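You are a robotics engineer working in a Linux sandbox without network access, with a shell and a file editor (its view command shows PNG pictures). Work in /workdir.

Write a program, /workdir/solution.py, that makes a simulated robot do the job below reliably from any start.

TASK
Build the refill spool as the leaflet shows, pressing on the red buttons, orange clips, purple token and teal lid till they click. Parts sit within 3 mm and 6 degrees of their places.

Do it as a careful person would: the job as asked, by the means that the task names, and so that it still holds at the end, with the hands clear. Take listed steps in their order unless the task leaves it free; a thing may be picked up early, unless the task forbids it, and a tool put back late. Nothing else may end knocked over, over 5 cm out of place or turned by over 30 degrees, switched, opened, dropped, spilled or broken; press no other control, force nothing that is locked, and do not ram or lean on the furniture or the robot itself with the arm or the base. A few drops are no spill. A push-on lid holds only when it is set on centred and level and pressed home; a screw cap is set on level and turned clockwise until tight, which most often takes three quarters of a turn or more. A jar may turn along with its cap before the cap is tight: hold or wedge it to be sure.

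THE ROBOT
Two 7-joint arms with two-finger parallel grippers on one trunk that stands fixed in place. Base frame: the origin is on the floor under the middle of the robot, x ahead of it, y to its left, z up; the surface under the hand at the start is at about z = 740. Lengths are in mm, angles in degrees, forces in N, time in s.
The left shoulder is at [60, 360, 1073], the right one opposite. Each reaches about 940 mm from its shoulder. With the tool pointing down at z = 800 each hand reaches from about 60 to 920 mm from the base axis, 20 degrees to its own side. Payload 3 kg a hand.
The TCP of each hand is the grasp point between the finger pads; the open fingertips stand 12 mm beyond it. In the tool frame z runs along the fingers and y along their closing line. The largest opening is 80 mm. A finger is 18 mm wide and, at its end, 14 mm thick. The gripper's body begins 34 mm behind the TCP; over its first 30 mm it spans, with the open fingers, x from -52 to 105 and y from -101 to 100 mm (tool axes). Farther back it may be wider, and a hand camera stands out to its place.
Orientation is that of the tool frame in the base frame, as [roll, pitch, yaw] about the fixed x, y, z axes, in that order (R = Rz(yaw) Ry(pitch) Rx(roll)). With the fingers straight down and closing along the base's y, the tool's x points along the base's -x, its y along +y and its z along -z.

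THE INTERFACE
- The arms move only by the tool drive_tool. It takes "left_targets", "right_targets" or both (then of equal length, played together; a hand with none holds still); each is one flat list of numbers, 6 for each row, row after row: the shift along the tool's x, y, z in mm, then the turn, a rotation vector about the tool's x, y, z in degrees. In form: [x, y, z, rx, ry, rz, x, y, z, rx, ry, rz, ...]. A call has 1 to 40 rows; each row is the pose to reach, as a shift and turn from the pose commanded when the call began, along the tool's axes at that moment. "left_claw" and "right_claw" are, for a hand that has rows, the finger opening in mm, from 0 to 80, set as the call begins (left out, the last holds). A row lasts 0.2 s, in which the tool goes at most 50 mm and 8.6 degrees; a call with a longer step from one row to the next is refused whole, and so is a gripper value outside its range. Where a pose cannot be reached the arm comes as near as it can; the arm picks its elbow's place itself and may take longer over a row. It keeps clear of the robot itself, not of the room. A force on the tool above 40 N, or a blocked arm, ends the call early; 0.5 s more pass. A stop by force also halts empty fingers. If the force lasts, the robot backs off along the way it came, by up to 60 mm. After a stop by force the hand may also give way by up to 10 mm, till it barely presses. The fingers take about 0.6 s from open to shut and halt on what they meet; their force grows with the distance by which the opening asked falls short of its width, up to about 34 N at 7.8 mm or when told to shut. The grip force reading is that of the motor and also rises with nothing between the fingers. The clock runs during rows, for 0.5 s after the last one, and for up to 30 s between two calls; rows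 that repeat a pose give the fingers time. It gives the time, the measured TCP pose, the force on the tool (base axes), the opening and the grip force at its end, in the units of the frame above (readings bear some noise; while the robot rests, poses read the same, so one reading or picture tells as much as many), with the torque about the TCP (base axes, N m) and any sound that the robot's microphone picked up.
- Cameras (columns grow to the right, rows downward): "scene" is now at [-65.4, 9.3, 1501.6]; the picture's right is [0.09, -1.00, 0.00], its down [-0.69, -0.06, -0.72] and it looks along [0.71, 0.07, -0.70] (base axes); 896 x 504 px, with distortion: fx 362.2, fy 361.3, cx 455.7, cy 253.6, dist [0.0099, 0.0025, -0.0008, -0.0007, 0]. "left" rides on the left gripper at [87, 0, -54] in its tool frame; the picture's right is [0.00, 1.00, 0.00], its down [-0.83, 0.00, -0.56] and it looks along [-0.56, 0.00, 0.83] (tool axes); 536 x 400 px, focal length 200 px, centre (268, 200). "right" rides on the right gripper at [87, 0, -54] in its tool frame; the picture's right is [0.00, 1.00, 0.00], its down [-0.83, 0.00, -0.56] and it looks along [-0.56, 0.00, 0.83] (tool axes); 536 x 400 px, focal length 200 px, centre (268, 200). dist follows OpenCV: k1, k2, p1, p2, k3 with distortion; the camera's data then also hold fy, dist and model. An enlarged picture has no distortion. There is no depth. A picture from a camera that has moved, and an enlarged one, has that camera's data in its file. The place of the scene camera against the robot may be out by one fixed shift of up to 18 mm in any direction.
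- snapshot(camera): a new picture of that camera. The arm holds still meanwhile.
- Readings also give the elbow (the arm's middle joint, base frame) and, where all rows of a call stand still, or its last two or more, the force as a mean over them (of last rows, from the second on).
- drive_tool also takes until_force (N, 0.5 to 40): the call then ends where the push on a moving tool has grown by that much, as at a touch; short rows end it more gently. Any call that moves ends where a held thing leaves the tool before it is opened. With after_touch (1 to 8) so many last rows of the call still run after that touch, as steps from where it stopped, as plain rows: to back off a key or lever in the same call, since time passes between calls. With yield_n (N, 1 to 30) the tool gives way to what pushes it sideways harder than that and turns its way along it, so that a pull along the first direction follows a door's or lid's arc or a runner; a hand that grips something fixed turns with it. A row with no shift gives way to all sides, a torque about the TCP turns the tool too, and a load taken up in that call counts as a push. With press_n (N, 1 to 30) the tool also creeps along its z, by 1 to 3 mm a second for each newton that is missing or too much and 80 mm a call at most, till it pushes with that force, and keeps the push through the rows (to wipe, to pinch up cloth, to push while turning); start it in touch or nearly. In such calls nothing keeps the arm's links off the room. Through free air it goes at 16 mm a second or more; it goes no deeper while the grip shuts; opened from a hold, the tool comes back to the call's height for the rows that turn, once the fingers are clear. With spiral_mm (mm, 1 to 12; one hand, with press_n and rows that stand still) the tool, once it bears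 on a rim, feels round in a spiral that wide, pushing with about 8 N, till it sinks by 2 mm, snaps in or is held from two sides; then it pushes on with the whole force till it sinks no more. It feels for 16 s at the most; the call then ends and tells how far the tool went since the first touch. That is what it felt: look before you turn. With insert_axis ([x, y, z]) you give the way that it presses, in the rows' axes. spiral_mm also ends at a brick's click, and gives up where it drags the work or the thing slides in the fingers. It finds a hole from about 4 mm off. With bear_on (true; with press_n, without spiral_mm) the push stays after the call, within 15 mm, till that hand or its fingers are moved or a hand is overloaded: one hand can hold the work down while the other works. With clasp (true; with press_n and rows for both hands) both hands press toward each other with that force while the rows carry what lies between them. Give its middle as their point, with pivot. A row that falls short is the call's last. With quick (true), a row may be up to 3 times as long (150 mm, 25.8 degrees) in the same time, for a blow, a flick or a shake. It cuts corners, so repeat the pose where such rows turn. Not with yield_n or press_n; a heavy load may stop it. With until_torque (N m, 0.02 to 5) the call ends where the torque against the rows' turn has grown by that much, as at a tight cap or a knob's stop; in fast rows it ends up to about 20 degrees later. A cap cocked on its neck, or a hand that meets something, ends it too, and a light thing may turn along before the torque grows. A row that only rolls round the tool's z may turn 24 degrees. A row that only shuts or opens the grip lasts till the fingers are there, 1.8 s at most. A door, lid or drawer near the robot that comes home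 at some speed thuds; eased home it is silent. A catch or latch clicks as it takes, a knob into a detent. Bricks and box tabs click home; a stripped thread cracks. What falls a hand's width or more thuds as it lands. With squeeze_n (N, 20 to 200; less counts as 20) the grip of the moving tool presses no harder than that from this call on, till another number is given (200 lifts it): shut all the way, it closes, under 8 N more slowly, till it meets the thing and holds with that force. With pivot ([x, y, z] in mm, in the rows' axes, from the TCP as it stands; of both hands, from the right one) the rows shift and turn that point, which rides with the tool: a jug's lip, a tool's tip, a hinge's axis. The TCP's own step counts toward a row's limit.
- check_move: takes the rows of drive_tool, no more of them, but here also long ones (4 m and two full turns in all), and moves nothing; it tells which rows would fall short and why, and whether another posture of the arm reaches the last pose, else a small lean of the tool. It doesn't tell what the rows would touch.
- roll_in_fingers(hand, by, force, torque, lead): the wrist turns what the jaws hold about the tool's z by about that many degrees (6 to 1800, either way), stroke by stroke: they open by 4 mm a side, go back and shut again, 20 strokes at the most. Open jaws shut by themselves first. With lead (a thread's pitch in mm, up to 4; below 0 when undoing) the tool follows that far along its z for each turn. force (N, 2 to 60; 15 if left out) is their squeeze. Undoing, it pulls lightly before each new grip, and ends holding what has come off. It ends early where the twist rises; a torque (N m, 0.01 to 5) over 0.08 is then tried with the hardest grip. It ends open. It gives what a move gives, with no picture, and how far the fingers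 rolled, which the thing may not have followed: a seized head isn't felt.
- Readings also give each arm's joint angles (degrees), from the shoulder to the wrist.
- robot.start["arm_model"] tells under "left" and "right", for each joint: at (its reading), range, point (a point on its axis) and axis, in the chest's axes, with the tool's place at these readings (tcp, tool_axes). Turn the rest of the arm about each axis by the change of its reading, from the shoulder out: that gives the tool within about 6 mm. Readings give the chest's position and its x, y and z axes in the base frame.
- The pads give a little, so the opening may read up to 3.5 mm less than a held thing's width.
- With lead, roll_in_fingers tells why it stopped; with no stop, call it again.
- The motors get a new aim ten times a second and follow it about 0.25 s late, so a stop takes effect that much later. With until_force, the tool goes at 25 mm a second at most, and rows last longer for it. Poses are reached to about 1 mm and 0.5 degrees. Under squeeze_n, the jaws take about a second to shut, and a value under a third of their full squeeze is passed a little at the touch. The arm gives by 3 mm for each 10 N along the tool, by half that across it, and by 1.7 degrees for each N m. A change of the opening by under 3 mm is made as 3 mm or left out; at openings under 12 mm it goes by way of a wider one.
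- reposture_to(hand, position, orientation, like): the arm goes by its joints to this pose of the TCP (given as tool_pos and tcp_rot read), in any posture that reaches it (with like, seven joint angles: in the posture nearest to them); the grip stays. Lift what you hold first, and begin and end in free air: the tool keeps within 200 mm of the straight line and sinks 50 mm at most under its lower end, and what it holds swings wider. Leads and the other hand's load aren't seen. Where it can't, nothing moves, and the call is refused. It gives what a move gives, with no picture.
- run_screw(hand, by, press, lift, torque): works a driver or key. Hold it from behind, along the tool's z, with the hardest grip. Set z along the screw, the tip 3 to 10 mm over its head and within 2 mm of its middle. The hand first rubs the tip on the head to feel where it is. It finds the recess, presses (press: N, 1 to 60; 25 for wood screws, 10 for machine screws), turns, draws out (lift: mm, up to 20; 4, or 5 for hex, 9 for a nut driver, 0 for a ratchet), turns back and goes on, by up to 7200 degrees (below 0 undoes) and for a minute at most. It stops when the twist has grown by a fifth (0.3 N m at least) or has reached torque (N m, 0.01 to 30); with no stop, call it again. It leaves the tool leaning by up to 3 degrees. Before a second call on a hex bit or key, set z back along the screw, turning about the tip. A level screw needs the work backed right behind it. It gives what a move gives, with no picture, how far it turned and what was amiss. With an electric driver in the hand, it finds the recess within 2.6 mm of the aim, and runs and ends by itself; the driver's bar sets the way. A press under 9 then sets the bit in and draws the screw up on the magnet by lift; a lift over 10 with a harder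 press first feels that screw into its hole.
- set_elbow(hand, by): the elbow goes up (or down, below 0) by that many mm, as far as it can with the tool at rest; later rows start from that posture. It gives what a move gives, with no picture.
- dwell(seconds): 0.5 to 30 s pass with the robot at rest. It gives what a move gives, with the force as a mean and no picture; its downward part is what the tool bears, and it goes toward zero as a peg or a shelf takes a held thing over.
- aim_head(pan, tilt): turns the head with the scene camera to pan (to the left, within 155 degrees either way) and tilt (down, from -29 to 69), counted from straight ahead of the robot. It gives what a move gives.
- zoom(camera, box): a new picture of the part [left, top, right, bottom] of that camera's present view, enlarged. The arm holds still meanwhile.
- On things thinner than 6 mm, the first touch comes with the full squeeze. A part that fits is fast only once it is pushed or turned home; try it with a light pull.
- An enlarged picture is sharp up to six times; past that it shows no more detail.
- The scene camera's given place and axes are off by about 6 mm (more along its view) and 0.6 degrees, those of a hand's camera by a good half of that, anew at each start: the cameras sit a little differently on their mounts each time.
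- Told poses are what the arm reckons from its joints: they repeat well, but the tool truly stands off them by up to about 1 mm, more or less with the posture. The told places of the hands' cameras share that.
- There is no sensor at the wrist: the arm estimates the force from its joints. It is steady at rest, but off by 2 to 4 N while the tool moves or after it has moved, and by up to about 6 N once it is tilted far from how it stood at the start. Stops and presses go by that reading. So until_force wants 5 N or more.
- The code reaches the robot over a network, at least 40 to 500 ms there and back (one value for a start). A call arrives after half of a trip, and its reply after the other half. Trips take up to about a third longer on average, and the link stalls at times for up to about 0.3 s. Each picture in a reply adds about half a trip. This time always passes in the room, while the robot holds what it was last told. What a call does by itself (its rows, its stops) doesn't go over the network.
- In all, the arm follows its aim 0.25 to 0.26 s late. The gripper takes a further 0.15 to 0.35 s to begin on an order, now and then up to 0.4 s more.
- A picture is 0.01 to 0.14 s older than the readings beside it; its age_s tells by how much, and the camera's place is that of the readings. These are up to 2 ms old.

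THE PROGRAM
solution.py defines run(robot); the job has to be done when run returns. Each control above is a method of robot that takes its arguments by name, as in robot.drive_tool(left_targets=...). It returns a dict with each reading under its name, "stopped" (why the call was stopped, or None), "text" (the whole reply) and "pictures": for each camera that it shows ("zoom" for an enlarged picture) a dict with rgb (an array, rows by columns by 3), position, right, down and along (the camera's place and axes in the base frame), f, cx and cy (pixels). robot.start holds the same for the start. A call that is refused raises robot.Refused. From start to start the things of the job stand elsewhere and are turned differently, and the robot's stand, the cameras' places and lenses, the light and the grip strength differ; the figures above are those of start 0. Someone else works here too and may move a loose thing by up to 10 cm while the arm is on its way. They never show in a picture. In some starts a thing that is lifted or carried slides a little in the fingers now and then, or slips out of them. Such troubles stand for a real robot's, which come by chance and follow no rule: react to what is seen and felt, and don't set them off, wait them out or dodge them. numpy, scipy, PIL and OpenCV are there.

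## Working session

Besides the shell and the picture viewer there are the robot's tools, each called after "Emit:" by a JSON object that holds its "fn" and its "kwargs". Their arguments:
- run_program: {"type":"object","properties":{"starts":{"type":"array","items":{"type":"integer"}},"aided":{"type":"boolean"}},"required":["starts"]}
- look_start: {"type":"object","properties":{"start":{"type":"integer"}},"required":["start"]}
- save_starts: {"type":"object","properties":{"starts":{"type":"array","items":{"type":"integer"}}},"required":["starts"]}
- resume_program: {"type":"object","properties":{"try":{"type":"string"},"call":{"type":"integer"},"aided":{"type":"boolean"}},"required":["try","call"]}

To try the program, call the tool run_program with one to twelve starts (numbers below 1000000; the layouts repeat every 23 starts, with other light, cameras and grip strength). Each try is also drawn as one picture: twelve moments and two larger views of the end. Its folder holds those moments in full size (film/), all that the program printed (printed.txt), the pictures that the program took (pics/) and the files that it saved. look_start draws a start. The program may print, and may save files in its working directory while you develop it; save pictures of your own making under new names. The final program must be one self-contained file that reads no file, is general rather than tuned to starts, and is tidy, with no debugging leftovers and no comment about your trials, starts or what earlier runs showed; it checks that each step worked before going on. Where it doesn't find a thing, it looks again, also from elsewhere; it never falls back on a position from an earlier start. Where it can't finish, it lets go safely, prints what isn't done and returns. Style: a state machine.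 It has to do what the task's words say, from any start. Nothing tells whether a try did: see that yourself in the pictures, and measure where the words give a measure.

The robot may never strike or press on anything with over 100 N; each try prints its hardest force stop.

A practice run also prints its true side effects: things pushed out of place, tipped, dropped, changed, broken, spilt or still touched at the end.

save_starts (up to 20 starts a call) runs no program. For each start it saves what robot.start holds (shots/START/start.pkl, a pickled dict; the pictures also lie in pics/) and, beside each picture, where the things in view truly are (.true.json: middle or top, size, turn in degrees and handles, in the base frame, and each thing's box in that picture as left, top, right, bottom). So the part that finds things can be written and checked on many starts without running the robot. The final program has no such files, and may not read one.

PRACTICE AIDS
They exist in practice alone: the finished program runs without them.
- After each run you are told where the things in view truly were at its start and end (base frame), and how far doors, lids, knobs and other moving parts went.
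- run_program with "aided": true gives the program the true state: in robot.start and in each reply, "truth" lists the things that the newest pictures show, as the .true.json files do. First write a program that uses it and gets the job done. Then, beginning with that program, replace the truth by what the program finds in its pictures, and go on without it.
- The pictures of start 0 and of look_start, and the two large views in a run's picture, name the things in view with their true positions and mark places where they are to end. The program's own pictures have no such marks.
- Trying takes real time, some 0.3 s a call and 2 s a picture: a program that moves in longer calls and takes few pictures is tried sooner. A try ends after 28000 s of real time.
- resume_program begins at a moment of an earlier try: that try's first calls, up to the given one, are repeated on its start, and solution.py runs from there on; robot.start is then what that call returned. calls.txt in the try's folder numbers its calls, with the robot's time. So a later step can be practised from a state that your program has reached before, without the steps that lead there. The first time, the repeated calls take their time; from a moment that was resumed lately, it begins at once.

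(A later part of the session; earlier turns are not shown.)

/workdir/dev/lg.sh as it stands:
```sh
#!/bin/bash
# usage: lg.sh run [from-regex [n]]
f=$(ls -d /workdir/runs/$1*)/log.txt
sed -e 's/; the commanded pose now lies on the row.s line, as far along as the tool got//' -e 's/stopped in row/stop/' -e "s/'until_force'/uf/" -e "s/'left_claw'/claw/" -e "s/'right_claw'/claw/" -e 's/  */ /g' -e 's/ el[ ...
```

```bash
cd /workdir && cat src/60_job.py
```

```text
# ---------------------------------------------------------------- the job

HEADROOM = 150                              # over the table, for an empty hand on its way
MOST_STEPS = 100                            # of the state machine, for any one part
PUSHES = (15, 22, 22, 30, 30, 38, 38)       # newtons, in the order in which they are tried
SCENE_SPREAD = (15, 15, 15, 0.5, 0.5, 0.5)  # how far the cameras may sit off their told poses
HAND_SPREAD = (8, 8, 8, 0.5, 0.5, 0.5)


class State(Enum):
    MEASURE = auto()
    SURVEY = auto()
    SEARCH = auto()
    PLAN = auto()
    PICK = auto()
    SET_DOWN = auto()
    FIT = auto()
    PRESS = auto()
    CHECK = auto()
    RECOVER = auto()
    GIVE_UP = auto()
    DONE = auto()


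class Job:
    def __init__(self, robot):
        self.robot = robot
        self.arms = [Arm(robot, "left"), Arm(robot, "right")]
        self.bench = Bench(self.arms)
        self.scene_mount = np.zeros(6)
        self.calibrated = False
        self.site = None            # where the spool is built
        self.move = None
        self.held = None            # the pose of the held part in the frame of the hand
        self.at_grasp = None        # a view of that part at the grasp, and its pose in the view
        self.proud = 0              # how far the part stood over its seat when it was let go
        self.presses = 0
        self.steps = 0

    def run(self):
        state = State.MEASURE
        while state is not State.DONE:
            self.steps += 1
            if self.steps > MOST_STEPS:
                state = State.GIVE_UP
            try:
                state = getattr(self, state.name.lower())()
            except (Setback, self.robot.Refused, ValueError, cv2.error) as setback:
                print("Setback:", setback)
                state = State.RECOVER

    # -- looking

    def travel(self, arm, at, opening=None):
        arm.travel(at, self.bench.table + HEADROOM, opening)

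    def park(self):
        for arm in self.arms:
            arm.park(self.bench.table + HEADROOM)

    def scene(self):
        """The whole table as the scene camera sees it, with the arms out of the way."""
        self.park()
        whole = self.robot.start["pictures"]["scene"]
        (near, right), (far, left) = WORK_AREA + [[20, 20], [-40, -20]]
        middle = (left + right) / 2
        boxes = [zoom_box(whole, block((near, far), sides, self.bench.table + vec(0, 60)))
                 for sides in ((middle - 10, left), (right, middle + 10))]
        return mosaic([self.robot.zoom(camera="scene", box=box)["pictures"]["zoom"] for box in boxes],
                      self.scene_mount)

    @staticmethod
    def close_up(arm, part, reach):
        levels = (0,) if part.kind.radius > 80 else (0, part.kind.height)
        return arm.picture(place(turned(*((part.kind.radius + reach, z) for z in levels)), part.at))

    def look_from(self, arm, part, yaw, height):
        """Bring the hand's camera to look down on a flange, turned by yaw from the arm's side."""
        yaw += bearing(arm.shoulder - part.at[:3])
        self.travel(arm, arm.drawn_in(looking_at(part.at[:3], yaw, height)))

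    def look_round(self, point, height, reach):
        """Views of what is within reach of a point, from up to three sides."""
        self.park()
        arm, stances = self.bench.vantages(point, height)
        views = []
        for at in stances:
            self.travel(arm, at, 80)
            views.append(arm.picture(point + turned((reach, -reach / 2), (reach, reach / 2))))
            if norm((point - self.bench.base.at[:3])[:2]) < 120:
                with suppress(Setback):
                    self.measure_spool(arm)
        return views

    def measure_spool(self, arm, just_fitted=()):
        """Fix the spool's pose from where the hand is."""
        bench = self.bench
        fitted = [*bench.fitted, *just_fitted]
        level = 50 if any(part.kind is COLLAR for part in fitted) else 0
        view = arm.picture(ring(RIM + 10, level) + bench.base.at[:3])
        if self.held is not None:
            view.hide(Part(self.move.part.kind, self.in_hand()).solids(), 6)
        quality, at = locate(view, assembly(fitted), bench.base.at, 10)
        if quality < 0.4:
            raise Setback("the spool is not where it was seen")
        bench.base.at = at

    def clues(self):
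        """Points where the missing part may be: by the scene camera, its seats, and a hand's tour."""
        bench = self.bench
        last, view = bench.missing.middle(), self.scene()
        with suppress(Setback):
            bench.find_spool(view, 24)
        yield from bench.leads(view)
        seats = [bench.seated(seat).middle() for seat in bench.seats_for(bench.missing.kind)]
        yield from sorted(seats, key=lambda point: norm(point - last))
        tour = block((650, 880), np.linspace(*WORK_AREA[:, 1] + (90, -90), 5), [bench.table])
        for point in [last, bench.base.at[:3], *sorted(tour, key=lambda point: norm(point - last))]:
            for view in self.look_round(point, 250, 170):
                yield from bench.leads(view)

    # -- holding

    def take_up(self, part):
        """From now on, the part's place is in doubt until it has been put somewhere."""
        if part is not self.bench.base:
            self.bench.loose = [other for other in self.bench.loose if other is not part]
            self.bench.missing = part
        self.presses = 0
        for arm in self.arms:
            arm.clicked = False

    def clicked(self):
        return any(arm.clicked for arm in self.arms)

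    def holding(self):
        width, move = self.move.arm.width, self.move
        return width > 1.5 and abs(width - move.grip.width) < (4 if move.seat else 7)

    def in_hand(self):
        """The pose of the part that is held."""
        return compose(pose(*self.move.arm.point, self.move.arm.yaw), self.held)

    def seated(self):
        """The pose that the part of the present move has in its seat."""
        return self.bench.seated(self.move.seat).at

    def stance_to_put(self, at):
        """The tool's pose that has the held part at a pose."""
        yaw = at[3] - self.held[3]
        return stance(at[:3] - spin(yaw) @ self.held[:3], yaw, self.move.lean)

    def view_of_hold(self):
        return self.close_up(self.move.arm, Part(self.move.part.kind, self.in_hand()), 8)

    def note_hold(self):
        """Keep a view of the part in the fingers, in the frame of the hand."""
        arm, view = self.move.arm, self.view_of_hold()
        view.reframe(arm.point, arm.axes @ tool_axes(0, self.move.lean).T)
        quality, seen = refine([view], self.move.part.kind, self.held, 2, (2, 0.3, 1, 0.5, 0, 2))
        self.at_grasp = view, seen if quality > 0.5 else self.held.copy()

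    def check_hold(self):
        """See that the part sits between the fingers as it did, or allow for a level slide."""
        kind, view, (first, seen) = self.move.part.kind, self.view_of_hold(), self.at_grasp
        view.position, view.axes = first.position, first.axes
        before, stayed = (Match(one, kind, seen, 6).quality(seen) for one in (first, view))
        if stayed < 0.55 * before or not self.holding():
            quality, now = refine([view], kind, seen, 4, (3, 0.5, 3, 3, 0, 3))
            slid = now - seen
            if quality < 0.55 or norm(slid[:2]) > 4 or abs(slid[5]) > 2 or not self.holding():
                raise Setback(f"the {kind.name} has slid in the fingers")
            self.held[:4] += slid[:4]

    def carry(self, end):
        """Take the held part along, till the tool is at the end stance."""
        move, arm = self.move, self.move.arm
        way = self.bench.route(move, self.held, end)
        step = 20 if move.part.kind in (COIL, STAVE) else 30
        arm.go(way[0], step=step)
        arm.follow(way[1:], step=step)
        if arm.goal[2] > end[2] + 1:
            arm.go(end, step=step)

    def let_go(self):
        move, arm = self.move, self.move.arm
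        move.part.at = self.in_hand()
        arm.set_fingers(move.opening(10))
        self.held = None
        arm.go(raised(arm.goal, 40), step=20)

    def accept(self, seat):
        """Count the missing part as fitted."""
        bench = self.bench
        bench.seats.remove(seat)
        bench.fitted.append(seat)
        bench.missing, bench.avoid, self.steps = None, [], 0
        return State.SURVEY

    # -- the states

    def measure(self):
        """Find the flanges, feel the table's height, and calibrate the three cameras on them."""
        bench = self.bench
        view = self.scene()
        bench.find_flanges(view)
        flanges = [bench.base] + bench.of_kind(COLLAR)
        seen = [(sighting(view, flange, 10)[0], flange) for flange in flanges]
        self.scene_mount = calibrate(seen, self.scene_mount, SCENE_SPREAD, (5, 5, 0, 5, 0, 0))[0]
        bench.take_stock(view)
        bench.map_table(view)
        self.feel_table()
        for arm, flange in zip(self.arms, flanges):
            flange.at[2] = bench.table
            self.calibrate_hand(arm, flange)
        self.scene_mount = calibrate(seen, np.zeros(6), SCENE_SPREAD, np.zeros(6))[0]
        bench.loose = flanges[1:]
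        self.calibrated = True
        return State.SURVEY

    def feel_table(self):
        bench = self.bench
        obstacles = bench.obstacles() + (0, 0, 25, 0)
        arm, at = bench.handiest(bench.free_spots(35, obstacles)[::3], [180], obstacles)
        self.travel(arm, raised(at, 30), opening=0)
        if not arm.lower(at[2] - 25, step=2):
            raise Setback("the table is not where it should be")
        bench.table = arm.point[2] - FINGER_TIP
        arm.go(raised(arm.goal, 30))
        arm.go(raised(arm.goal, 120), opening=80)
        if arm is not self.arms[0]:
            self.park()

    def calibrate_hand(self, arm, flange):
        sightings = []
        for yaw, height in ((0, 180), (70, 130), (0, 110), (-70, 130)):
            self.look_from(arm, flange, yaw, height)
            reach = 20 if sightings else 45
            match, at = sighting(self.close_up(arm, flange, reach), flange, reach)
            flange.at[[0, 1, 3]] = at[[0, 1, 3]]
            sightings.append((match, flange))
        arm.mount, quality = calibrate(sightings, arm.mount, HAND_SPREAD, UPRIGHT)
        if quality < 0.5:
            raise Setback(f"the {arm.side} camera's pictures do not agree")
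        self.park()

    def survey(self):
        """See where everything on the table is now."""
        bench, self.move = self.bench, None
        if bench.missing:
            return State.SEARCH
        view = self.scene()
        if not bench.strays():
            bench.find_spool(view, 115)
        bench.take_stock(view)
        bench.map_table(view)
        return State.PLAN

    def search(self):
        """Find the missing part, and go on from how it lies."""
        bench, kind, tried = self.bench, self.bench.missing.kind, []
        for point in self.clues():
            if all(norm(point - other) > 10 for other in tried):
                tried.append(point)
                part = bench.recognise(self.look_round(point, HEADROOM, kind.span + 25), point)
                if part:
                    break
        else:
            print(f"The {kind.name} is nowhere to be seen.")
            return State.GIVE_UP
        seat, self.proud = bench.seat_of(part)
        if self.clicked() or self.proud < 2.5 and not kind.clicks:
            if self.proud > 3:
                print(f"Not done: the {kind.name} has clicked in, but does not sit true.")
            return self.accept(seat)
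        if self.proud < 8 and kind.pressed and self.presses < 2:
            tops = place(ring(kind.press_radius, kind.height, 8), part.at)
            arm, at = bench.handiest(tops, range(0, 360, 30), bench.obstacles())
            self.move = Move(part, arm, None, 0, part.at, seat)
            self.park()
            self.travel(arm, raised(at, 40))
            return State.PRESS
        if bench.stands(part):
            part.at = pose(*part.at[:2], bench.table, part.at[3])
        bench.loose.append(part)
        bench.missing = None
        return State.SURVEY

    def plan(self):
        """Choose the next move: stand a stray up, get the post flange to its site, or the next step."""
        bench = self.bench
        if not bench.seats:
            return State.DONE
        kind = bench.seats[0].kind
        if self.site is None:
            self.site = bench.best_site()
        if bench.strays():
            self.move = bench.best_rescue(bench.strays()[0]) or bench.best_clearing(bench.strays()[0])
        elif not bench.fitted and norm((self.site - bench.base.at)[:2]) > 5:
            blockers = bench.in_the_way(self.site)
            self.move = (bench.best_shift(blockers[0], self.site) if blockers
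                         else bench.best_move(bench.base, self.site, MOVE_LEANS))
        elif bench.of_kind(kind):
            self.move = bench.best_step(kind)
        else:
            self.take_up(bench.seated(bench.seats[0]))
            return State.SEARCH
        if not self.move:
            self.site, self.steps = None, self.steps + MOST_STEPS // 5
            raise Setback("no way was found to go on")
        return State.PICK

    def pick(self):
        """Measure the part from close by, and grasp it."""
        bench, move = self.bench, self.move
        arm, part, kind = move.arm, move.part, move.part.kind
        if kind.large and move.seat:
            self.look_from(arm, bench.base, 0, 170)
            self.measure_spool(arm)
        self.travel(arm, raised(move.stance_at(part.at), 150 if kind.large else 75), move.opening())
        self.take_up(part)
        if bench.stands(part):
            quality, at = locate(self.close_up(arm, part, 14), kind, part.at, 12)
            if quality < 0.5:
                raise Setback(f"the {kind.name} is not where it was seen")
            part.at = at
        grasp = move.stance_at(part.at)
        arm.go(raised(grasp, part.columns()[:, 3].max() + 24 - grasp[2]))
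        hidden = screened(part.at[None, :3], eye(arm.goal), bench.obstacles(without=part))[0]
        if bench.stands(part) and not hidden:
            quality, at = refine([self.close_up(arm, part, 8)], kind, part.at, 2, (2, 2, 0, 2, 0, 0))
            if quality < 0.3 or norm((at - part.at)[:2]) > 3:
                raise Setback(f"the {kind.name} has been moved")
        if arm.lower(grasp[2]):
            raise Setback(f"the fingers met something over the {kind.name}")
        arm.settle()
        arm.set_fingers(0)
        if not self.holding():
            arm.set_fingers(move.opening())
            raise Setback(f"the {kind.name} is not between the fingers")
        self.held = relative_to(pose(*arm.point, arm.yaw), part.at)
        self.held[1] = relative_to(pose(*grasp[:4]), part.at)[1]
        if kind.oblong:
            self.held[3] = -move.grip.yaw
        if not move.seat:
            return State.SET_DOWN
        self.note_hold()
        return State.FIT

    def set_down(self):
        """Put the held part on the table. One that was not upright has to be looked at again."""
        bench, move, arm, part = self.bench, self.move, self.move.arm, self.move.part
        end = move.landing(self.held)[0]
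        self.carry(raised(end, 15))
        arm.lower(end[2] - 0.5, step=2)
        self.let_go()
        if move.pitch or part.tilt() > 5:
            part.at = move.goal
        else:
            part.at = pose(*part.at[:2], bench.table, part.at[3])
            if bench.missing:
                bench.loose.append(part)
                bench.missing = None
        return State.SURVEY

    def fit(self):
        """Carry the part over its seat, feel it in, and push it on till it clicks if it has to."""
        move, arm, kind = self.move, self.move.arm, self.move.part.kind
        self.carry(raised(self.stance_to_put(self.seated()), kind.entry + (10 if kind.large else 18)))
        self.check_hold()
        if not kind.large:
            self.measure_spool(arm)
        home = self.stance_to_put(self.seated())
        enough = home[2] + (kind.entry / 2 if kind.clicks else kind.entry - 12 if kind.release else 1.5)
        arm.go(raised(home, arm.goal[2] - home[2]))
        for shift in [vec(0, 0, 0), *ring(1, 0, 4), *ring(2, 0, 6)]:
            arm.go(raised(home, kind.entry + 4) + stance(shift, 0))
            arm.lower(home[2] + kind.release - 3, force=10, step=2)
            if kind.clicks and arm.point[2] > enough:
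                arm.feel_round(3)
            self.proud = arm.point[2] - home[2]
            if arm.point[2] < enough or self.clicked():
                for force in PUSHES[:4]:
                    if kind.clicks and not self.clicked():
                        arm.push(force)
                self.let_go()
                return State.PRESS if kind.pressed else State.CHECK
            arm.go(raised(arm.goal, 5))
        raise Setback(f"the {kind.name} does not go into its place")

    def press(self):
        """Press on the part with shut fingers, till it has clicked and is felt to be home."""
        arm, kind = self.move.arm, self.move.part.kind
        self.presses += 1
        at = self.seated()
        top = at[:3] + kind.height * UP + kind.press_radius * heading(bearing(arm.point - at[:3]))
        home = stance(top + FINGER_TIP * UP, *arm.goal[3:])
        arm.go(raised(home, self.proud + 10), opening=0)
        arm.lower(home[2] - 8, step=2)

        def is_home():
            return arm.point[2] < home[2] + 3 and (self.clicked() or not kind.clicks)

        for force in PUSHES:
            if not is_home():
                arm.push(force)
        done, proud = is_home(), arm.point[2] - home[2]
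        arm.go(raised(arm.goal, 30), step=20)
        if not done or proud < -3:
            raise Setback(f"the {kind.name} is not home, by {proud:.1f} mm")
        return State.CHECK

    def check(self):
        """Look at the part in its seat."""
        bench, arm, seat, kind = self.bench, self.move.arm, self.move.seat, self.move.part.kind
        over = stance(self.seated()[:3] + (kind.height + (130 if kind.large else 75)) * UP, arm.goal[3])
        arm.go(arm.drawn_in(over), opening=80)
        self.measure_spool(arm, [seat])
        view = self.close_up(arm, bench.seated(seat), 8)
        bench.shield(view, kind)
        quality, at = refine([view], kind, self.seated(), 3, (3, 3, 0, 6, 0, 0))
        if quality < 0.4 or bench.seat_of(Part(kind, at))[1] > 1:
            raise Setback(f"the {kind.name} is not seen to sit true")
        return self.accept(seat)

    def recover(self):
        """See where the hands have stopped, and put a part that is still held back on the table."""
        bench, move = self.bench, self.move
        for arm in self.arms:
            arm.read(self.robot.dwell(seconds=0.5))
            arm.resume()
        if move and move.grip:
            bench.avoid.append((move.arm, move.stance_at(move.part.at)[3]))
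        if self.held is not None:
            if move.arm.width > 1.5 and not move.arm.slipped and not self.clicked():
                self.move = replace(move, goal=move.part.at, seat=None)
                if not bench.stands(move.part):
                    bench.avoid.append((move.arm, move.landing(self.held)[0][3]))
                    bench.choose_landing(self.move, self.held)
                return State.SET_DOWN
            move.part.at = pose(*self.in_hand()[:2], bench.table, self.in_hand()[3])
            self.held = None
            move.arm.set_fingers(move.opening())
        return State.SURVEY if self.calibrated else State.MEASURE

    def give_up(self):
        print("Not done:", ", ".join(seat.kind.name for seat in self.bench.seats))
        with suppress(Setback, self.robot.Refused):
            if self.held is not None:
                self.move.arm.lower(self.bench.table + FINGER_TIP)
                self.let_go()
            self.park()
        return State.DONE


def run(robot):
    Job(robot).run()
```

```bash
cd /workdir && cat src/50_bench.py
```

```text
# ---------------------------------------------------------------- the bench and the plans

LARGEST_FIRST = (COLLAR, COIL, SLEEVE, LID, CARTRIDGE, BUTTON, TOKEN, CLIP, STAVE)
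FIT_LEANS = (0, 6, -6)
MOVE_LEANS = (0, 10, 20, 30, 40, 45, 50)


@dataclass(eq=False)
class Move:
    """One part to take somewhere: to a seat on the spool, or else to a spot on the table."""
    part: Part
    arm: Arm
    grip: Grip
    lean: float
    goal: np.ndarray
    seat: Part = None
    cost: float = 0
    pitch: float = 0          # how much further the hand leans at the goal, to stand the part up
    spare: float = 16         # how much wider than the part the fingers open to take it

    def opening(self, spare=None):
        return min(80, self.grip.width + (spare or self.spare))

    def stance_at(self, at):
        """The tool's pose when it holds the part at a pose."""
        cos, sin, _ = heading(self.lean)
        yaw = at[3] + self.grip.yaw
        tips = place(vec(self.grip.x, self.grip.y, self.grip.tips), at)
        return stance(tips + spin(yaw) @ (-7 * sin, 0, FINGER_TIP * cos + 9 * abs(sin)), yaw, self.lean)

    def load(self, held):
        """The corners of the part in the frame of the tool, from its pose in the hand."""
        return place(self.part.kind.corners, held) @ tool_axes(0, self.lean)

    def landing(self, held):
        """The stance that rests the part at the goal, and how far it has to sink by itself there."""
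        at = stance((0, 0, 0), self.goal[3] - held[3], self.lean + self.pitch)
        load = self.load(held) @ tool_axes(*at[3:]).T
        bottom = load[:, 2].min()
        short = max(0, bottom + 1.5 - hand_points(at, self.grip.width)[:, 2].min())
        middle = (load.min(0) + load.max(0)) / 2
        return at + stance(self.goal[:3] - (*middle[:2], bottom - short), 0), short


class Bench:
    """What is known of the table and the things on it."""

    def __init__(self, arms):
        self.arms = arms
        self.table = 740.0
        self.border = None                  # the table top's outline
        self.others = np.empty((0, 4))      # columns of things that are no parts, like the leaflet
        self.base = None
        self.loose = []
        self.missing = None                 # the part that is on its way, or whose place is in doubt
        self.fitted = []                    # these two in the frame of the post flange
        self.seats = [Part(kind, seat.copy()) for kind, seats in LEAFLET for seat in seats]
        self.avoid = []                     # (arm, yaw) of stances that came to nothing

    def spool(self):
        """The parts of the spool, in the base frame."""
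        return [self.base] + [self.seated(seat) for seat in self.fitted]

    def seated(self, seat):
        return Part(seat.kind, compose(self.base.at, seat.at))

    def seats_for(self, kind):
        return [seat for seat in self.seats if seat.kind is kind]

    def of_kind(self, kind):
        return [part for part in self.loose if part.kind is kind]

    def stands(self, part):
        return part.tilt() < 5 and abs(part.at[2] - self.table) < 2.5

    def strays(self):
        """The loose parts that are toppled, or lie on something else."""
        return [part for part in self.loose if not self.stands(part)]

    def find_flanges(self, view):
        flanges = detect(view, BASE, 2, self.table, FLOATING)
        if len(flanges) < 2:
            raise Setback("the two flanges are not both in sight")
        view.clear[:] = 1
        fits = [orient(view, COLLAR, flange.at, FLOATING) for flange in flanges]
        collar = int(fits[1][0] > fits[0][0])
        flanges[collar] = Part(COLLAR, fits[collar][1])
        for flange in flanges:
            flange.at[:2] = view.on_level(view.project(flange.at[None, :3]), self.table)[0, :2]
            flange.at[2] = self.table
        self.base, self.loose = flanges[1 - collar], [flanges[collar]]
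        self.base.at[3] = wrap(self.base.at[3] + 90, 90) - 90

    def find_spool(self, view, reach):
        kind = assembly(self.fitted)
        quality, at = locate(view, kind, self.base.at, 8)
        if quality < 0.4:
            quality, at = orient(view, kind, search(view, kind, self.base.at, reach, 4)[1])
        if quality < 0.4:
            raise Setback("the spool is not in sight")
        if norm((at - self.base.at)[:4]) > 4:
            self.base.at = at

    def take_stock(self, view):
        """Bring the loose parts up to date; one that is out of sight is taken to have stayed."""
        for part in self.spool() + self.strays():
            view.hide(part.solids(), 2)
        for kind in LARGEST_FIRST:
            unseen = []
            for part in filter(self.stands, self.of_kind(kind)):
                quality, at = refine([view], kind, part.at, 4, UPRIGHT)
                if quality > 0.6 and patch_scores(view, kind, at, np.zeros((1, 3)), 3)[0] > 0.5:
                    part.at = at
                    view.hide(part.solids())
                else:
                    unseen.append(part)
                    self.loose.remove(part)
            count = len(self.seats_for(kind)) - len(self.of_kind(kind))
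            found = detect(view, kind, count, self.table) if count else []
            unseen = [old for old in unseen if all(norm((old.at - new.at)[:2]) > 15 for new in found)]
            self.loose += (found + unseen)[:count]

    def map_table(self, view):
        """Find the table's outline, and whatever stands on it that take_stock did not explain."""
        _, labels, stats, _ = cv2.connectedComponentsWithStats(view.mask("table"))
        top = (labels == 1 + stats[1:, cv2.CC_STAT_AREA].argmax()).astype(np.uint8)
        outline = cv2.convexHull(cv2.findNonZero(top))
        self.border = view.on_level(outline[:, 0], self.table)[:, :2].astype(np.float32)
        rest = cv2.fillConvexPoly(np.zeros_like(top), outline, 1) & ~top & view.clear
        count, labels = cv2.connectedComponents(cv2.morphologyEx(rest, cv2.MORPH_OPEN, np.ones((9, 9))))
        self.others = np.empty((0, 4))
        for label in range(1, count):
            spots = view.on_level(np.argwhere(labels == label)[::7, ::-1], self.table)[:, :2]
            spots = np.unique(np.round(spots / 12) * 12, axis=0)
            top = self.table + min(np.ptp(spots, axis=0).max() + 12, 400)
            spots = spots[spots[:, 0] < WORK_AREA[1, 0] + 50]
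            self.others = np.vstack([self.others, np.c_[spots, np.tile((8, top), (len(spots), 1))]])

    def spool_columns(self):
        return np.vstack([part.columns() for part in self.spool()])

    def top(self):
        """The table as a column."""
        return np.array([(0, 0, 1e4, self.table)])

    def obstacles(self, without=None):
        """Columns of everything on the table, with a margin on what is not known exactly."""
        loose = [part.columns() + (0, 0, 4, 1) for part in self.loose if part is not without]
        spool = [part.columns() for part in self.spool() if part is not without]
        return np.vstack([self.others, *loose, *spool])

    def inside(self, point):
        """How far a point is inside the table's outline."""
        return cv2.pointPolygonTest(self.border, tuple(point[:2]), True)

    def free_spots(self, radius, obstacles):
        """Places on the table with room of that radius around them."""
        spots = block(*(np.arange(low, high, 15) for low, high in WORK_AREA.T), [self.table])
        spots = spots[gaps(spots, obstacles).min(1) > radius]
        return spots[[self.inside(spot) > radius for spot in spots]]

    def effort(self, arm, at, opening, obstacles):
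        """How awkward a stance is; infinite where the hand can't be."""
        if not arm.reaches(at):
            return np.inf
        gap = arm.clearance(at, opening, obstacles)
        if gap < 1:
            return np.inf
        failures = sum(other is arm and abs(wrap(yaw - at[3])) < 35 for other, yaw in self.avoid)
        return (max(0, 10 - gap) / 3 + max(0, arm.stretch(at) - 670) / 15
                + (arm.twist(at) / 90) ** 2 + abs(at[4]) / 3 + 3 * failures)

    def handiest(self, points, yaws, obstacles):
        """The arm and the stance that put shut fingertips on one of the points most easily."""
        options = [(arm, stance(point + FINGER_TIP * UP, yaw))
                   for arm, point, yaw in product(self.arms, points, yaws)]
        return min(options, key=lambda option: self.effort(*option, 0, obstacles)
                   + norm((option[1] - self.base.at[:5])[:2]) / 100)

    def vantages(self, point, height):
        """An arm and up to three stances of it that look at a point from different sides."""
        arm = min(self.arms, key=lambda arm: norm(point - arm.shoulder))
        obstacles, options, chosen = self.obstacles(), [], []
        for yaw in range(0, 360, 30):
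            wanted = looking_at(point, yaw, height)
            at = arm.drawn_in(wanted)
            options.append((self.effort(arm, at, 80, obstacles) + norm(at - wanted) / 5
                            + 10 * screened(point[None], eye(at), obstacles)[0], at))
        for cost, at in sorted(options, key=lambda option: option[0]):
            if cost < np.inf and all(abs(wrap(at[3] - other[3])) > 70 for other in chosen):
                chosen.append(at)
        return arm, sorted(chosen[:3], key=arm.twist)

    def leads(self, view):
        """Points where the view shows the missing part's colour, those near its last place first."""
        kind, near = self.missing.kind, self.missing.middle()
        mask = unexplained(view, kind, self.spool() + self.loose, near)
        columns = np.vstack([self.top(), self.spool_columns()])
        levels = columns[columns[:, 2] > 20]
        tall = self.others[self.others[:, 3] > self.table + 150]
        points = []
        for pixel in cv2.connectedComponentsWithStats(mask)[3][1:]:
            ray = np.vstack([view.on_level(pixel[None], self.table + z) for z in range(150, -1, -2)])
            point = ray[(gaps(ray, levels).min(1) < min(kind.radius, kind.height / 2)).argmax()]
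            if (self.inside(point) > -5 and point[0] < WORK_AREA[1, 0]
                    and (gaps(point[None], tall) > 0).all()
                    and all(norm(point - other) > kind.span for other in points)
                    and patch_middle(view, mask, kind, point) is not None):
                points.append(point)
        return sorted(points, key=lambda point: norm((point - near)[:2]))[:3]

    def shield(self, view, kind):
        """Keep a fit of that kind of part off whatever stands before it or looks like it."""
        view.screens = self.spool_columns()
        for part in self.spool() + self.loose:
            view.hide(part.solids() if part.kind is kind else [])
        if kind is CLIP:
            view.hide([place(CLIP_FRAME, self.seated(seat).at) for seat in self.seats_for(CLIP)])

    def recognise(self, views, point):
        """The missing part as it lies at about that point, if the views show it there."""
        kind, known = self.missing.kind, self.spool() + self.loose
        for view in views:
            self.shield(view, kind)
        seats = [self.seated(seat).at for seat in self.seats_for(kind)]
        fits = [refine(views, kind, raised(at, proud), 4, TUMBLED)
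                for at, proud in product(seats, range(0, kind.entry + 1, 6))
                if norm((at[:3] - point)[:2]) < kind.span + 20]
        fits = [(quality, at) for quality, at in fits if self.seat_of(Part(kind, at))[1] < np.inf]
        pixels = [patch_middle(view, unexplained(view, kind, known, point), kind, point)
                  for view in views]
        if any(pixel is not None for pixel in pixels):
            fits += resting_poses(views, kind, triangulate(views, pixels, point))
        poses = [at for quality, at in fits
                 if quality > 0.4 and place(kind.corners, at)[:, 2].min() > self.table - 4]
        return Part(kind, max(poses, key=lambda at: evidence(views, kind, at))) if poses else None

    def seat_of(self, part):
        """The open seat nearest to a part, and how proud of it the part stands; infinite if off it."""
        kind = part.kind
        seat = min(self.seats_for(kind), key=lambda seat: norm((self.seated(seat).at - part.at)[:2]))
        off = relative_to(self.seated(seat).at, part.at)
        askew = abs(wrap(off[3], kind.symmetry)) if kind.oblong or kind.large else 0
        true = norm(off[:2]) < 3 and off[2] > -3 and max(askew, part.tilt()) < 5.5
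        return seat, off[2] if true else np.inf

    def best_move(self, part, goal, leans, seat=None):
        """The easiest way to take a part to a goal, turned any way that comes to the same."""
        kind = part.kind
        obstacles = self.obstacles(without=part)
        turns = range(0, 360, kind.symmetry or 15) if seat else (0,)
        best, known = None, {}
        for arm, lean, grip in product(self.arms, leans, kind.grips if seat else kind.deep_grips):
            move = Move(part, arm, grip, lean, goal, seat)
            start = move.stance_at(part.at)
            taking = grip.cost + self.effort(arm, start, move.opening(), obstacles)
            if taking == np.inf:
                continue
            taking += 2 * screened(part.at[None, :3], eye(start), obstacles)[0]
            for yaw in turns:
                end = raised(move.stance_at(goal + pose(0, 0, 0, yaw)), kind.release if seat else 0)
                key = arm, grip.width, *np.round(arm.unwound(end))
                if key not in known:
                    known[key] = self.effort(arm, end, move.opening(10), obstacles)
                cost = taking + known[key] + abs(arm.unwound(end)[3] - arm.unwound(start)[3]) / 120
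                if cost < (best.cost if best else np.inf):
                    best = Move(part, arm, grip, lean, goal + pose(0, 0, 0, yaw), seat, cost)
        return best

    def choose_landing(self, move, held):
        """Aim a move at the free spot nearby that suits the hand best. Tells whether there is one."""
        middle, obstacles = move.part.middle(), self.obstacles(without=move.part)
        spots = list(filter(self.at_ease, self.free_spots(move.part.kind.span + 25, obstacles)))
        spots.sort(key=lambda spot: norm(spot - middle) - gaps(spot[None], obstacles).min(initial=130))
        obstacles = np.vstack([obstacles + (0, 0, 10, 10), self.top()])
        ends = []
        for spot, yaw in product(spots[:60:5], range(0, 360, 30)):
            move.goal = pose(*spot, yaw)
            end = move.landing(held)[0]
            ends.append((self.effort(move.arm, end, move.opening(), obstacles), move.goal))
        effort, move.goal = min(ends, key=lambda end: end[0], default=(np.inf, move.goal))
        return effort < np.inf

    def best_rescue(self, part, cramped=False):
        """A move that takes a stray part to a free spot, and stands it up as far as one grasp can."""
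        obstacles = np.vstack([self.obstacles(without=part), self.top()])
        options = []
        for arm, grip, lean in product(self.arms, part.level_grips(cramped), range(-40, 56, 5)):
            move = Move(part, arm, grip, lean, part.at, spare=7 if cramped else 16)
            start = move.stance_at(part.at)
            held = relative_to(pose(*start[:4]), part.at)
            axis = attitude(held)[:, 2] @ tool_axes(0, lean)
            if axis[2] > -0.99 if part.kind.large else move.load(held)[:, 2].min() < -31:
                continue
            taking = grip.cost + self.effort(arm, start, move.opening(), obstacles)
            for end_lean in range(-40, 66, 5) if taking < np.inf else ():
                move = replace(move, pitch=end_lean - lean)
                upright = np.clip(tool_axes(0, end_lean)[2] @ axis, -1, 1)
                tilt = np.degrees(np.arccos(abs(upright) if part.kind.reversible else upright))
                short = move.landing(held)[1]
                if short < 3:
                    options.append((taking + tilt + abs(end_lean) / 3 + short, move, held))
        for _, move, held in sorted(options, key=lambda option: option[0])[:40]:
            if self.choose_landing(move, held):
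                return move
        return None if cramped else self.best_rescue(part, cramped=True)

    def passage(self, move, corners, at, things):
        """The height at which the tool takes its load through a stance, and how risky it is there."""
        load = corners @ tool_axes(*at[3:]).T
        low = raised(at, self.table + 15 - load[:, 2].min() - at[2])
        middle = (load.min(0) + load.max(0))[:2] / 2
        foot = vec(*at[:2] + middle, self.table + 15)
        near = things[norm(things[:, :2] - at[:2]) - things[:, 2] < 150]
        over = rise_over(foot[None], things, norm(load[:, :2] - middle).max()) + 15
        hand = rise_over(hand_points(low, move.grip.width), np.vstack([near, self.top()])) + 10
        rise = max(over, hand, 0)
        brink = self.inside(foot) < 45 or norm((foot - self.base.at[:3])[:2]) < 36
        out_of_reach = not move.arm.reaches(raised(low, 40))
        return low[2] + min(rise, 140), 1 + rise / 40 + 4 * (over > 0) + 15 * brink + 100 * out_of_reach

    def route(self, move, held, end):
        """Stances that carry a held part to the end one: low, and round other things if it can."""
        start, end, corners = move.arm.goal, move.arm.unwound(end), move.load(held)
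        things = self.obstacles(without=move.part)
        things[len(self.others):, 2] += 8
        shares = np.linspace(0, 1, 25)[:, None]
        aside = stance(heading(bearing(end - start) + 90), 0)
        options = []
        for bow, skew in product((0, 40, -40, 80, -80, 120, -120), (0, 30, -30)):
            detour = bow * np.sin(np.pi * shares) + skew * np.sin(2 * np.pi * shares)
            way = start + shares * (end - start) + detour * aside
            way[:, 2], risks = zip(*(self.passage(move, corners, at, things) for at in way))
            run = np.r_[0, np.cumsum(norm(np.diff(way[:, :2], axis=0)) + 0.1)]
            options.append((np.gradient(run) @ risks, way, run))
        _, way, run = min(options, key=lambda option: option[0])
        way[[0, -1], 2] = np.maximum(way[[0, -1], 2], (start[2], end[2]))
        way[:, 2] = (way[:, 2] - np.maximum(abs(run - run[:, None]) - 20, 0)).max(1)
        return way

    def best_fit(self, parts, seats):
        """The easiest way to take one of the parts straight to one of the seats."""
        for leans in ((0,), FIT_LEANS):
            moves = [self.best_move(part, self.seated(seat).at, leans, seat)
                     for part in parts for seat in seats]
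            if any(moves):
                return min(filter(None, moves), key=lambda move: move.cost)
        return None

    def best_step(self, kind):
        """A move that fits a part of a kind, or else one that makes way for that."""
        parts = self.of_kind(kind)
        move = self.best_fit(parts, self.seats_for(kind))
        if move:
            move.seat.at[3] = move.goal[3] - self.base.at[3]
        for part in parts:
            move = (move or self.best_shift(part, self.base.at) or self.best_clearing(part)
                    or self.best_rescue(part))
        return move

    def can_fit_from(self, part, at, site):
        """Whether a part could be taken from that pose to one of its seats, with the spool at site."""
        trial = copy(self)
        moved = Part(part.kind, at)
        trial.base = Part(BASE, site)
        trial.loose = [other for other in self.loose if other is not part] + [moved]
        return bool(trial.best_fit([moved], trial.seats_for(part.kind)))

    def places_for(self, part, site, room, away_from):
        """Poses on the table that give a part room and keep it off the site, the nearest first."""
        kind = part.kind
        spots = self.free_spots(kind.radius + room, self.obstacles(without=part))
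        keep_off = [(self.base.at, RIM + room), (site, RIM + max(kind.berth + 6, 1.6 * room)),
                    (part.at, 20 - kind.radius)]
        if away_from:
            keep_off.append((away_from.at, away_from.kind.radius + 50 + room))
        for at, distance in keep_off:
            spots = spots[norm(spots[:, :2] - at[:2]) > distance + kind.radius]
        turns = (0, 45, -45, 90, -90) if kind.oblong else (0,)
        places = [pose(*spot, part.at[3] + yaw)
                  for spot in spots if self.at_ease(spot, room) for yaw in turns]
        return sorted(places, key=lambda at: norm((at - part.at)[:3]) + abs(at[3] - part.at[3]) / 3)

    def best_shift(self, part, site, away_from=None):
        """A move to a place nearby from where the part can be fitted, with the spool at site."""
        if not self.best_move(part, part.at, MOVE_LEANS):
            return None
        for room in (25, 6):
            goals, doubt = self.places_for(part, site, room, away_from), pose(1, 0, 0, 1) * room / 4
            for goal in goals[:30] + goals[30:900:10]:
                if all(self.can_fit_from(part, at, site) for at in (goal + doubt, goal - doubt)):
                    move = self.best_move(part, goal, MOVE_LEANS)
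                    if move:
                        return move
        return None

    def at_ease(self, spot, spare=25):
        return any(arm.stretch(stance(spot + 30 * UP, 0)) < FULL_STRETCH - spare for arm in self.arms)

    def best_clearing(self, part):
        """A move that takes the tallest close neighbour away from a part that can't be got at."""
        close = [other for other in self.loose if other is not part
                 and gaps(part.at[None, :3], other.columns()).min() < part.kind.radius + 50]
        for other in sorted(close, key=lambda other: -other.kind.height):
            move = self.best_shift(other, self.base.at, away_from=part)
            if move:
                return move
        return None

    def in_the_way(self, site):
        """The loose parts that would be under the spool there, or too near it to be taken."""
        return [part for part in self.loose
                if gaps(site[None, :3], part.columns()).min() < RIM + part.kind.berth]

    def best_site(self):
        """Where to build: each seat in reach of its part's arm, with little to clear away."""
        def trouble(site):
            far = 0
            for seat in self.seats:
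                sides = {part.at[1] < -120 for part in self.of_kind(seat.kind)}
                arm = self.arms[sides == {True}]
                far += arm.stretch(stance(raised(compose(site, seat.at), 20)[:3], 0)) > FULL_STRETCH - 3
            moved = norm((site - self.base.at)[:4])
            return (2 * far + sum(0.5 + part.kind.radius / 10 for part in self.in_the_way(site))
                    + moved / 150 + (moved > 0))

        spots = self.free_spots(RIM + 12, np.vstack([self.others, [(0, 0, 0, 0)]]))
        spots = spots[norm(spots - self.base.at[:3]) < 160]
        yaws = self.base.at[3] + vec(0, -15, 15, 30)
        return min([self.base.at] + [pose(*spot, yaw) for spot in spots for yaw in yaws], key=trouble)
```

```bash
cd /workdir && W=200 dev/lg.sh 027_start76 "#35 " 110; ls runs/027_start76 runs/027_start76/pics | head -40
```

```text
runs/027_start76:
calls.txt
film
film.png
log.txt
pics
printed.txt
rec.pkl
solution.py
state_1067.pkl
state_1071.pkl
state_1076.pkl
state_1146.pkl
state_1150.pkl
state_1155.pkl
state_118.pkl
state_122.pkl
state_1225.pkl
state_1229.pkl
state_1234.pkl
state_127.pkl
state_1304.pkl
state_1308.pkl
state_197.pkl
state_201.pkl
state_206.pkl
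state_276.pkl
state_280.pkl
state_285.pkl
state_355.pkl
state_359.pkl
state_364.pkl
state_41.pkl
state_43.pkl
state_434.pkl
state_438.pkl
state_443.pkl
state_48.pkl
state_513.pkl
state_517.pkl
```

```bash
cd /workdir && grep -v "  orient" runs/027_start76/log.txt | sed -n '38,110p' | cut -c1-200; grep -c . runs/027_start76/log.txt; cat runs/027_start76/printed.txt | head -30
```

```text
    #32 t74 r n4  [ 814.7 -131.2  891. ] yaw-90.9 F [1.9 1.8 2. ] w 79.6 el1162 
    #33 t77 r n13  [ 807.4 -102.5  890.7] yaw-160.7 F [0.6 1.3 2.4] w 79.6 el1161 
    #34 t79 r n4  [ 806.3 -101.6  850.9] yaw-160.7 F [1.7 1.3 2.7] w 79.6 el1145 
    #35 zoom right [172, 160, 361, 301]
    #36 t81 r n4  [ 806.8 -102.4  890.6] yaw-160.7 F [1.7 1.8 1. ] w 79.6 el1162 
    #37 t84 r n13  [794.2 -69.  890.2] yaw129.2 F [0.8 0.6 2.1] w 79.6 el1163 
    #38 t86 r n4  [793.7 -68.9 870.9] yaw129.2 F [1.8 0.4 2.1] w 79.6 el1156 
    #39 zoom right [234, 122, 438, 274]
  calibrate: [-2.43  2.37  0.98 -0.05  0.34  0.01] q0.91 [array([895.2 , -69.35, 740.7 , 265.76])] 
    #40 t88 r n4  [793.5 -69.1 890.6] yaw129.2 F [0.  1.9 1.6] w 79.6 el1164 
    #41 t92 r n18  [ 380.  -549.9 1000.8] yaw179.9 F [1.9 1.9 1.2] w 79.6 el1385 
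  calibrate: [-24.79 -40.12  48.74  -0.24  -1.15  -1.73] q0.03 [array([821.86, 107.03, 740.7 , -94.98]), array([895.2 , -69.35, 740.7 , 265.76])] 
== survey #41 t92 
    #42 zoom scene [225, 183, 433, 301]
    #43 zoom scene [418, 185, 617, 297]
  locate: spool q0.03 [831.31 112.32 740.7  -93.07] d [9.45 5.3  0.   1.91] 
  take_stock: flan(959,-16,267) coil(864,381,-16) slee(822,560,0) lid(944,-246,-26) cart(900,562,0) butt(697,72,0) butt(674,138,0) butt(763,-62,0) butt(647,58,0) toke(783,-278,0) clip(729,-114,127) cl
  map_table: 82 tops [400.] 
== plan #43 t92 
  best_site: [755.   120.   740.7  -93.25] (2.0s)
  plan: State.PICK lock button [696.91  72.14 740.7    0.  ] left grip(105,0,0) w15 lean 0+0 -> [665.   15.  740.7   0. ] seat=False cost 0.0 (3.4s)
== pick #43 t92 lock button
    #44 t106 l n16 {'left_claw': 31.0} [697.1  71.8 890.1] yaw105.2 F [ 0.8 -0.8 -0.1] w 31.5 el1268 
    #45 t108 l n5  [697.2  71.8 830.2] yaw105.3 F [ 1.7 -0.6 -1.9] w 31.5 el1241 
    #46 zoom left [223, 160, 312, 226]
  locate: lock button q0.00 [687.91  72.14 740.7    0.  ] d [-9.  0.  0.  0.] 
  SETBACK the lock button is not where it was seen
== recover #46 t108 lock button
    #47 t110 r n0 {'seconds': 0.5} [ 380.2 -550.  1000.7] yaw179.9 F [0.9 1.7 2.1] w 79.6 el1385 
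    #48 t111 r n0 {'seconds': 0.5} [ 380.2 -550.  1000.7] yaw179.9 F [0.9 1.7 2.1] w 79.6 el1385 
== survey #48 t111 lock button
== search #48 t111 
    #49 t113 l n5  [697.   72.1 890.9] yaw105.3 F [ 1.1 -0.2 -1.4] w 31.5 el1268 
    #50 t117 l n16  [382.2 551.9 998.5] yaw179.7 F [ 1.3  0.1 -2.2] w 31.5 el1394 
    #51 zoom scene [225, 183, 433, 301]
    #52 zoom scene [418, 185, 617, 297]
  locate: spool q1.00 [881.49 159.1  740.7  -93.26] d [-0.   -0.01  0.   -0.01] 
  leads: [[697.0, 72.0, 747.0]] 
  vantages: left [[723.0, 117.0, 897.0, 60.0, 0.0], [652.0, 98.0, 897.0, 150.0, 0.0], [671.0, 27.0, 897.0, 240.0, 0.0]] 
    #53 t122 l n19 {'left_claw': 80.0} [720.1 115.3 896.7] yaw59.6 F [ 1.3  0.4 -1.2] w 80.0 el1267 
    #54 zoom left [225, 164, 314, 231]
    #55 t126 l n15 {'left_claw': 80.0} [652.9  98.4 897.1] yaw149.8 F [ 2.  -0.7 -0.7] w 80.0 el1310 
    #56 zoom left [223, 166, 312, 233]
    #57 t130 l n15 {'left_claw': 80.0} [671.8  27.3 897.1] yaw-120.1 F [ 0.8  0.8 -0.4] w 80.0 el1274 
    #58 zoom left [224, 166, 313, 233]
  recognise: at [696.94  72.14 746.7 ] -> None 
    #59 t135 l n17  [381.5 551.2 999. ] yaw179.9 F [ 0.8 -1.3 -0.7] w 80.0 el1375 
    #60 t136 l n0 {'hand': 'left', 'position': [380.0, 550.0, 1000.0], 'orientation': [180, 0, 180], 'like': [-12, -27, -20, 156, -12, 50, -22]} [ 380.3  549.5 1000.1] yaw179.9 F [ 1.7 -1.1 -0.2] w 80
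  vantages: left [[828.0, 214.0, 951.0, 60.0, 0.0], [797.0, 187.0, 951.0, 150.0, 0.0], [804.0, 120.0, 951.0, 240.0, 0.0]] 
    #61 t141 l n19 {'left_claw': 80.0} [828.4 214.9 950.3] yaw60.1 F [ 1.  -1.  -0.5] w 80.0 el1195 
    #62 zoom left [257, 159, 346, 226]
    #63 zoom left [230, 77, 415, 214]
  locate: spool q0.04 [870.52 152.06 740.7  -92.86] d [-10.98  -7.06   0.     0.39] 
    #64 t145 l n15 {'left_claw': 80.0} [796.7 188.1 951. ] yaw149.8 F [0.9 0.3 0.6] w 80.0 el1233 
    #65 zoom left [223, 167, 312, 234]
    #66 zoom left [208, 136, 351, 242]
  locate: spool q0.03 [871.89 149.42 740.7  -95.81] d [-9.6  -9.69  0.   -2.55] 
    #67 t150 l n15 {'left_claw': 80.0} [804.2 121.4 950.3] yaw-119.8 F [ 1.9 -0.8 -0.5] w 80.0 el1189 
    #68 zoom left [213, 169, 302, 235]
    #69 zoom left [160, 123, 312, 236]
  locate: spool q0.05 [871.4  150.67 740.7  -93.81] d [-10.09  -8.45   0.    -0.56] 
  refine: lock button q0.05 [827.08 152.52 789.41 -93.25 -21.42  -7.5 ] d [-14.49  -8.87  -5.29   0.   -21.42  -7.5 ] 
  refine: lock button q0.00 [841.69 161.44 800.64 -93.25  -0.     0.01] d [ 0.13  0.05 -0.06  0.   -0.    0.01] 
  recognise: at [841.56 161.39 801.2 ] -> None 
    #70 t154 l n17  [ 379.3  549.6 1000.6] yaw-179.9 F [ 0.1 -0.5 -1. ] w 80.0 el1365 
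    #71 t156 l n0 {'hand': 'left', 'position': [380.0, 550.0, 1000.0], 'orientation': [180, 0, 180], 'like': [-12, -27, -20, 156, -12, 50, -22]} [ 380.   550.3 1000.1] yaw-179.8 F [ 0.8 -1.6 -0.5] w 8
  vantages: left [[823.0, 183.0, 951.0, 60.0, 0.0], [815.0, 150.0, 951.0, 150.0, 0.0], [797.0, 95.0, 951.0, 240.0, 0.0]] 
    #72 t161 l n20 {'left_claw': 80.0} [821.9 181.3 950.9] yaw60.0 F [1.4 0.1 0.2] w 80.0 el1195 
    #73 zoom left [295, 148, 386, 215]
    #74 zoom left [212, 40, 424, 198]
  locate: spool q0.06 [877.54 171.99 740.7  -89.18] d [-3.95 12.88  0.    4.07] 
    #75 t165 l n15 {'left_claw': 80.0} [814.1 150.1 951.3] yaw149.9 F [ 1.  0. -1.] w 80.0 el1193 
    #76 zoom left [228, 180, 318, 246]
2153
Setback: the lock button is not where it was seen
Setback: the lock button is not where it was seen
Setback: the lock button is not where it was seen
Setback: the lock button is not where it was seen
Setback: the lock button is not where it was seen
Setback: the lock button is not where it was seen
Setback: the lock button is not where it was seen
Setback: the lock button is not where it was seen
Setback: the lock button is not where it was seen
Setback: the lock button is not where it was seen
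Setback: the lock button is not where it was seen
Setback: the lock button is not where it was seen
Setback: the lock button is not where it was seen
Setback: the lock button is not where it was seen
Setback: the lock button is not where it was seen
Setback: the lock button is not where it was seen
Setback: the lock button is not where it was seen
Not done: hub stave, hub stave, hub stave, hub stave, refill coil, collar flange, lock button, lock button, lock button, lock button, drier sleeve, silica gel cartridge, vented lid, purple token, strand clip, strand clip
fitted 0 of 16
```

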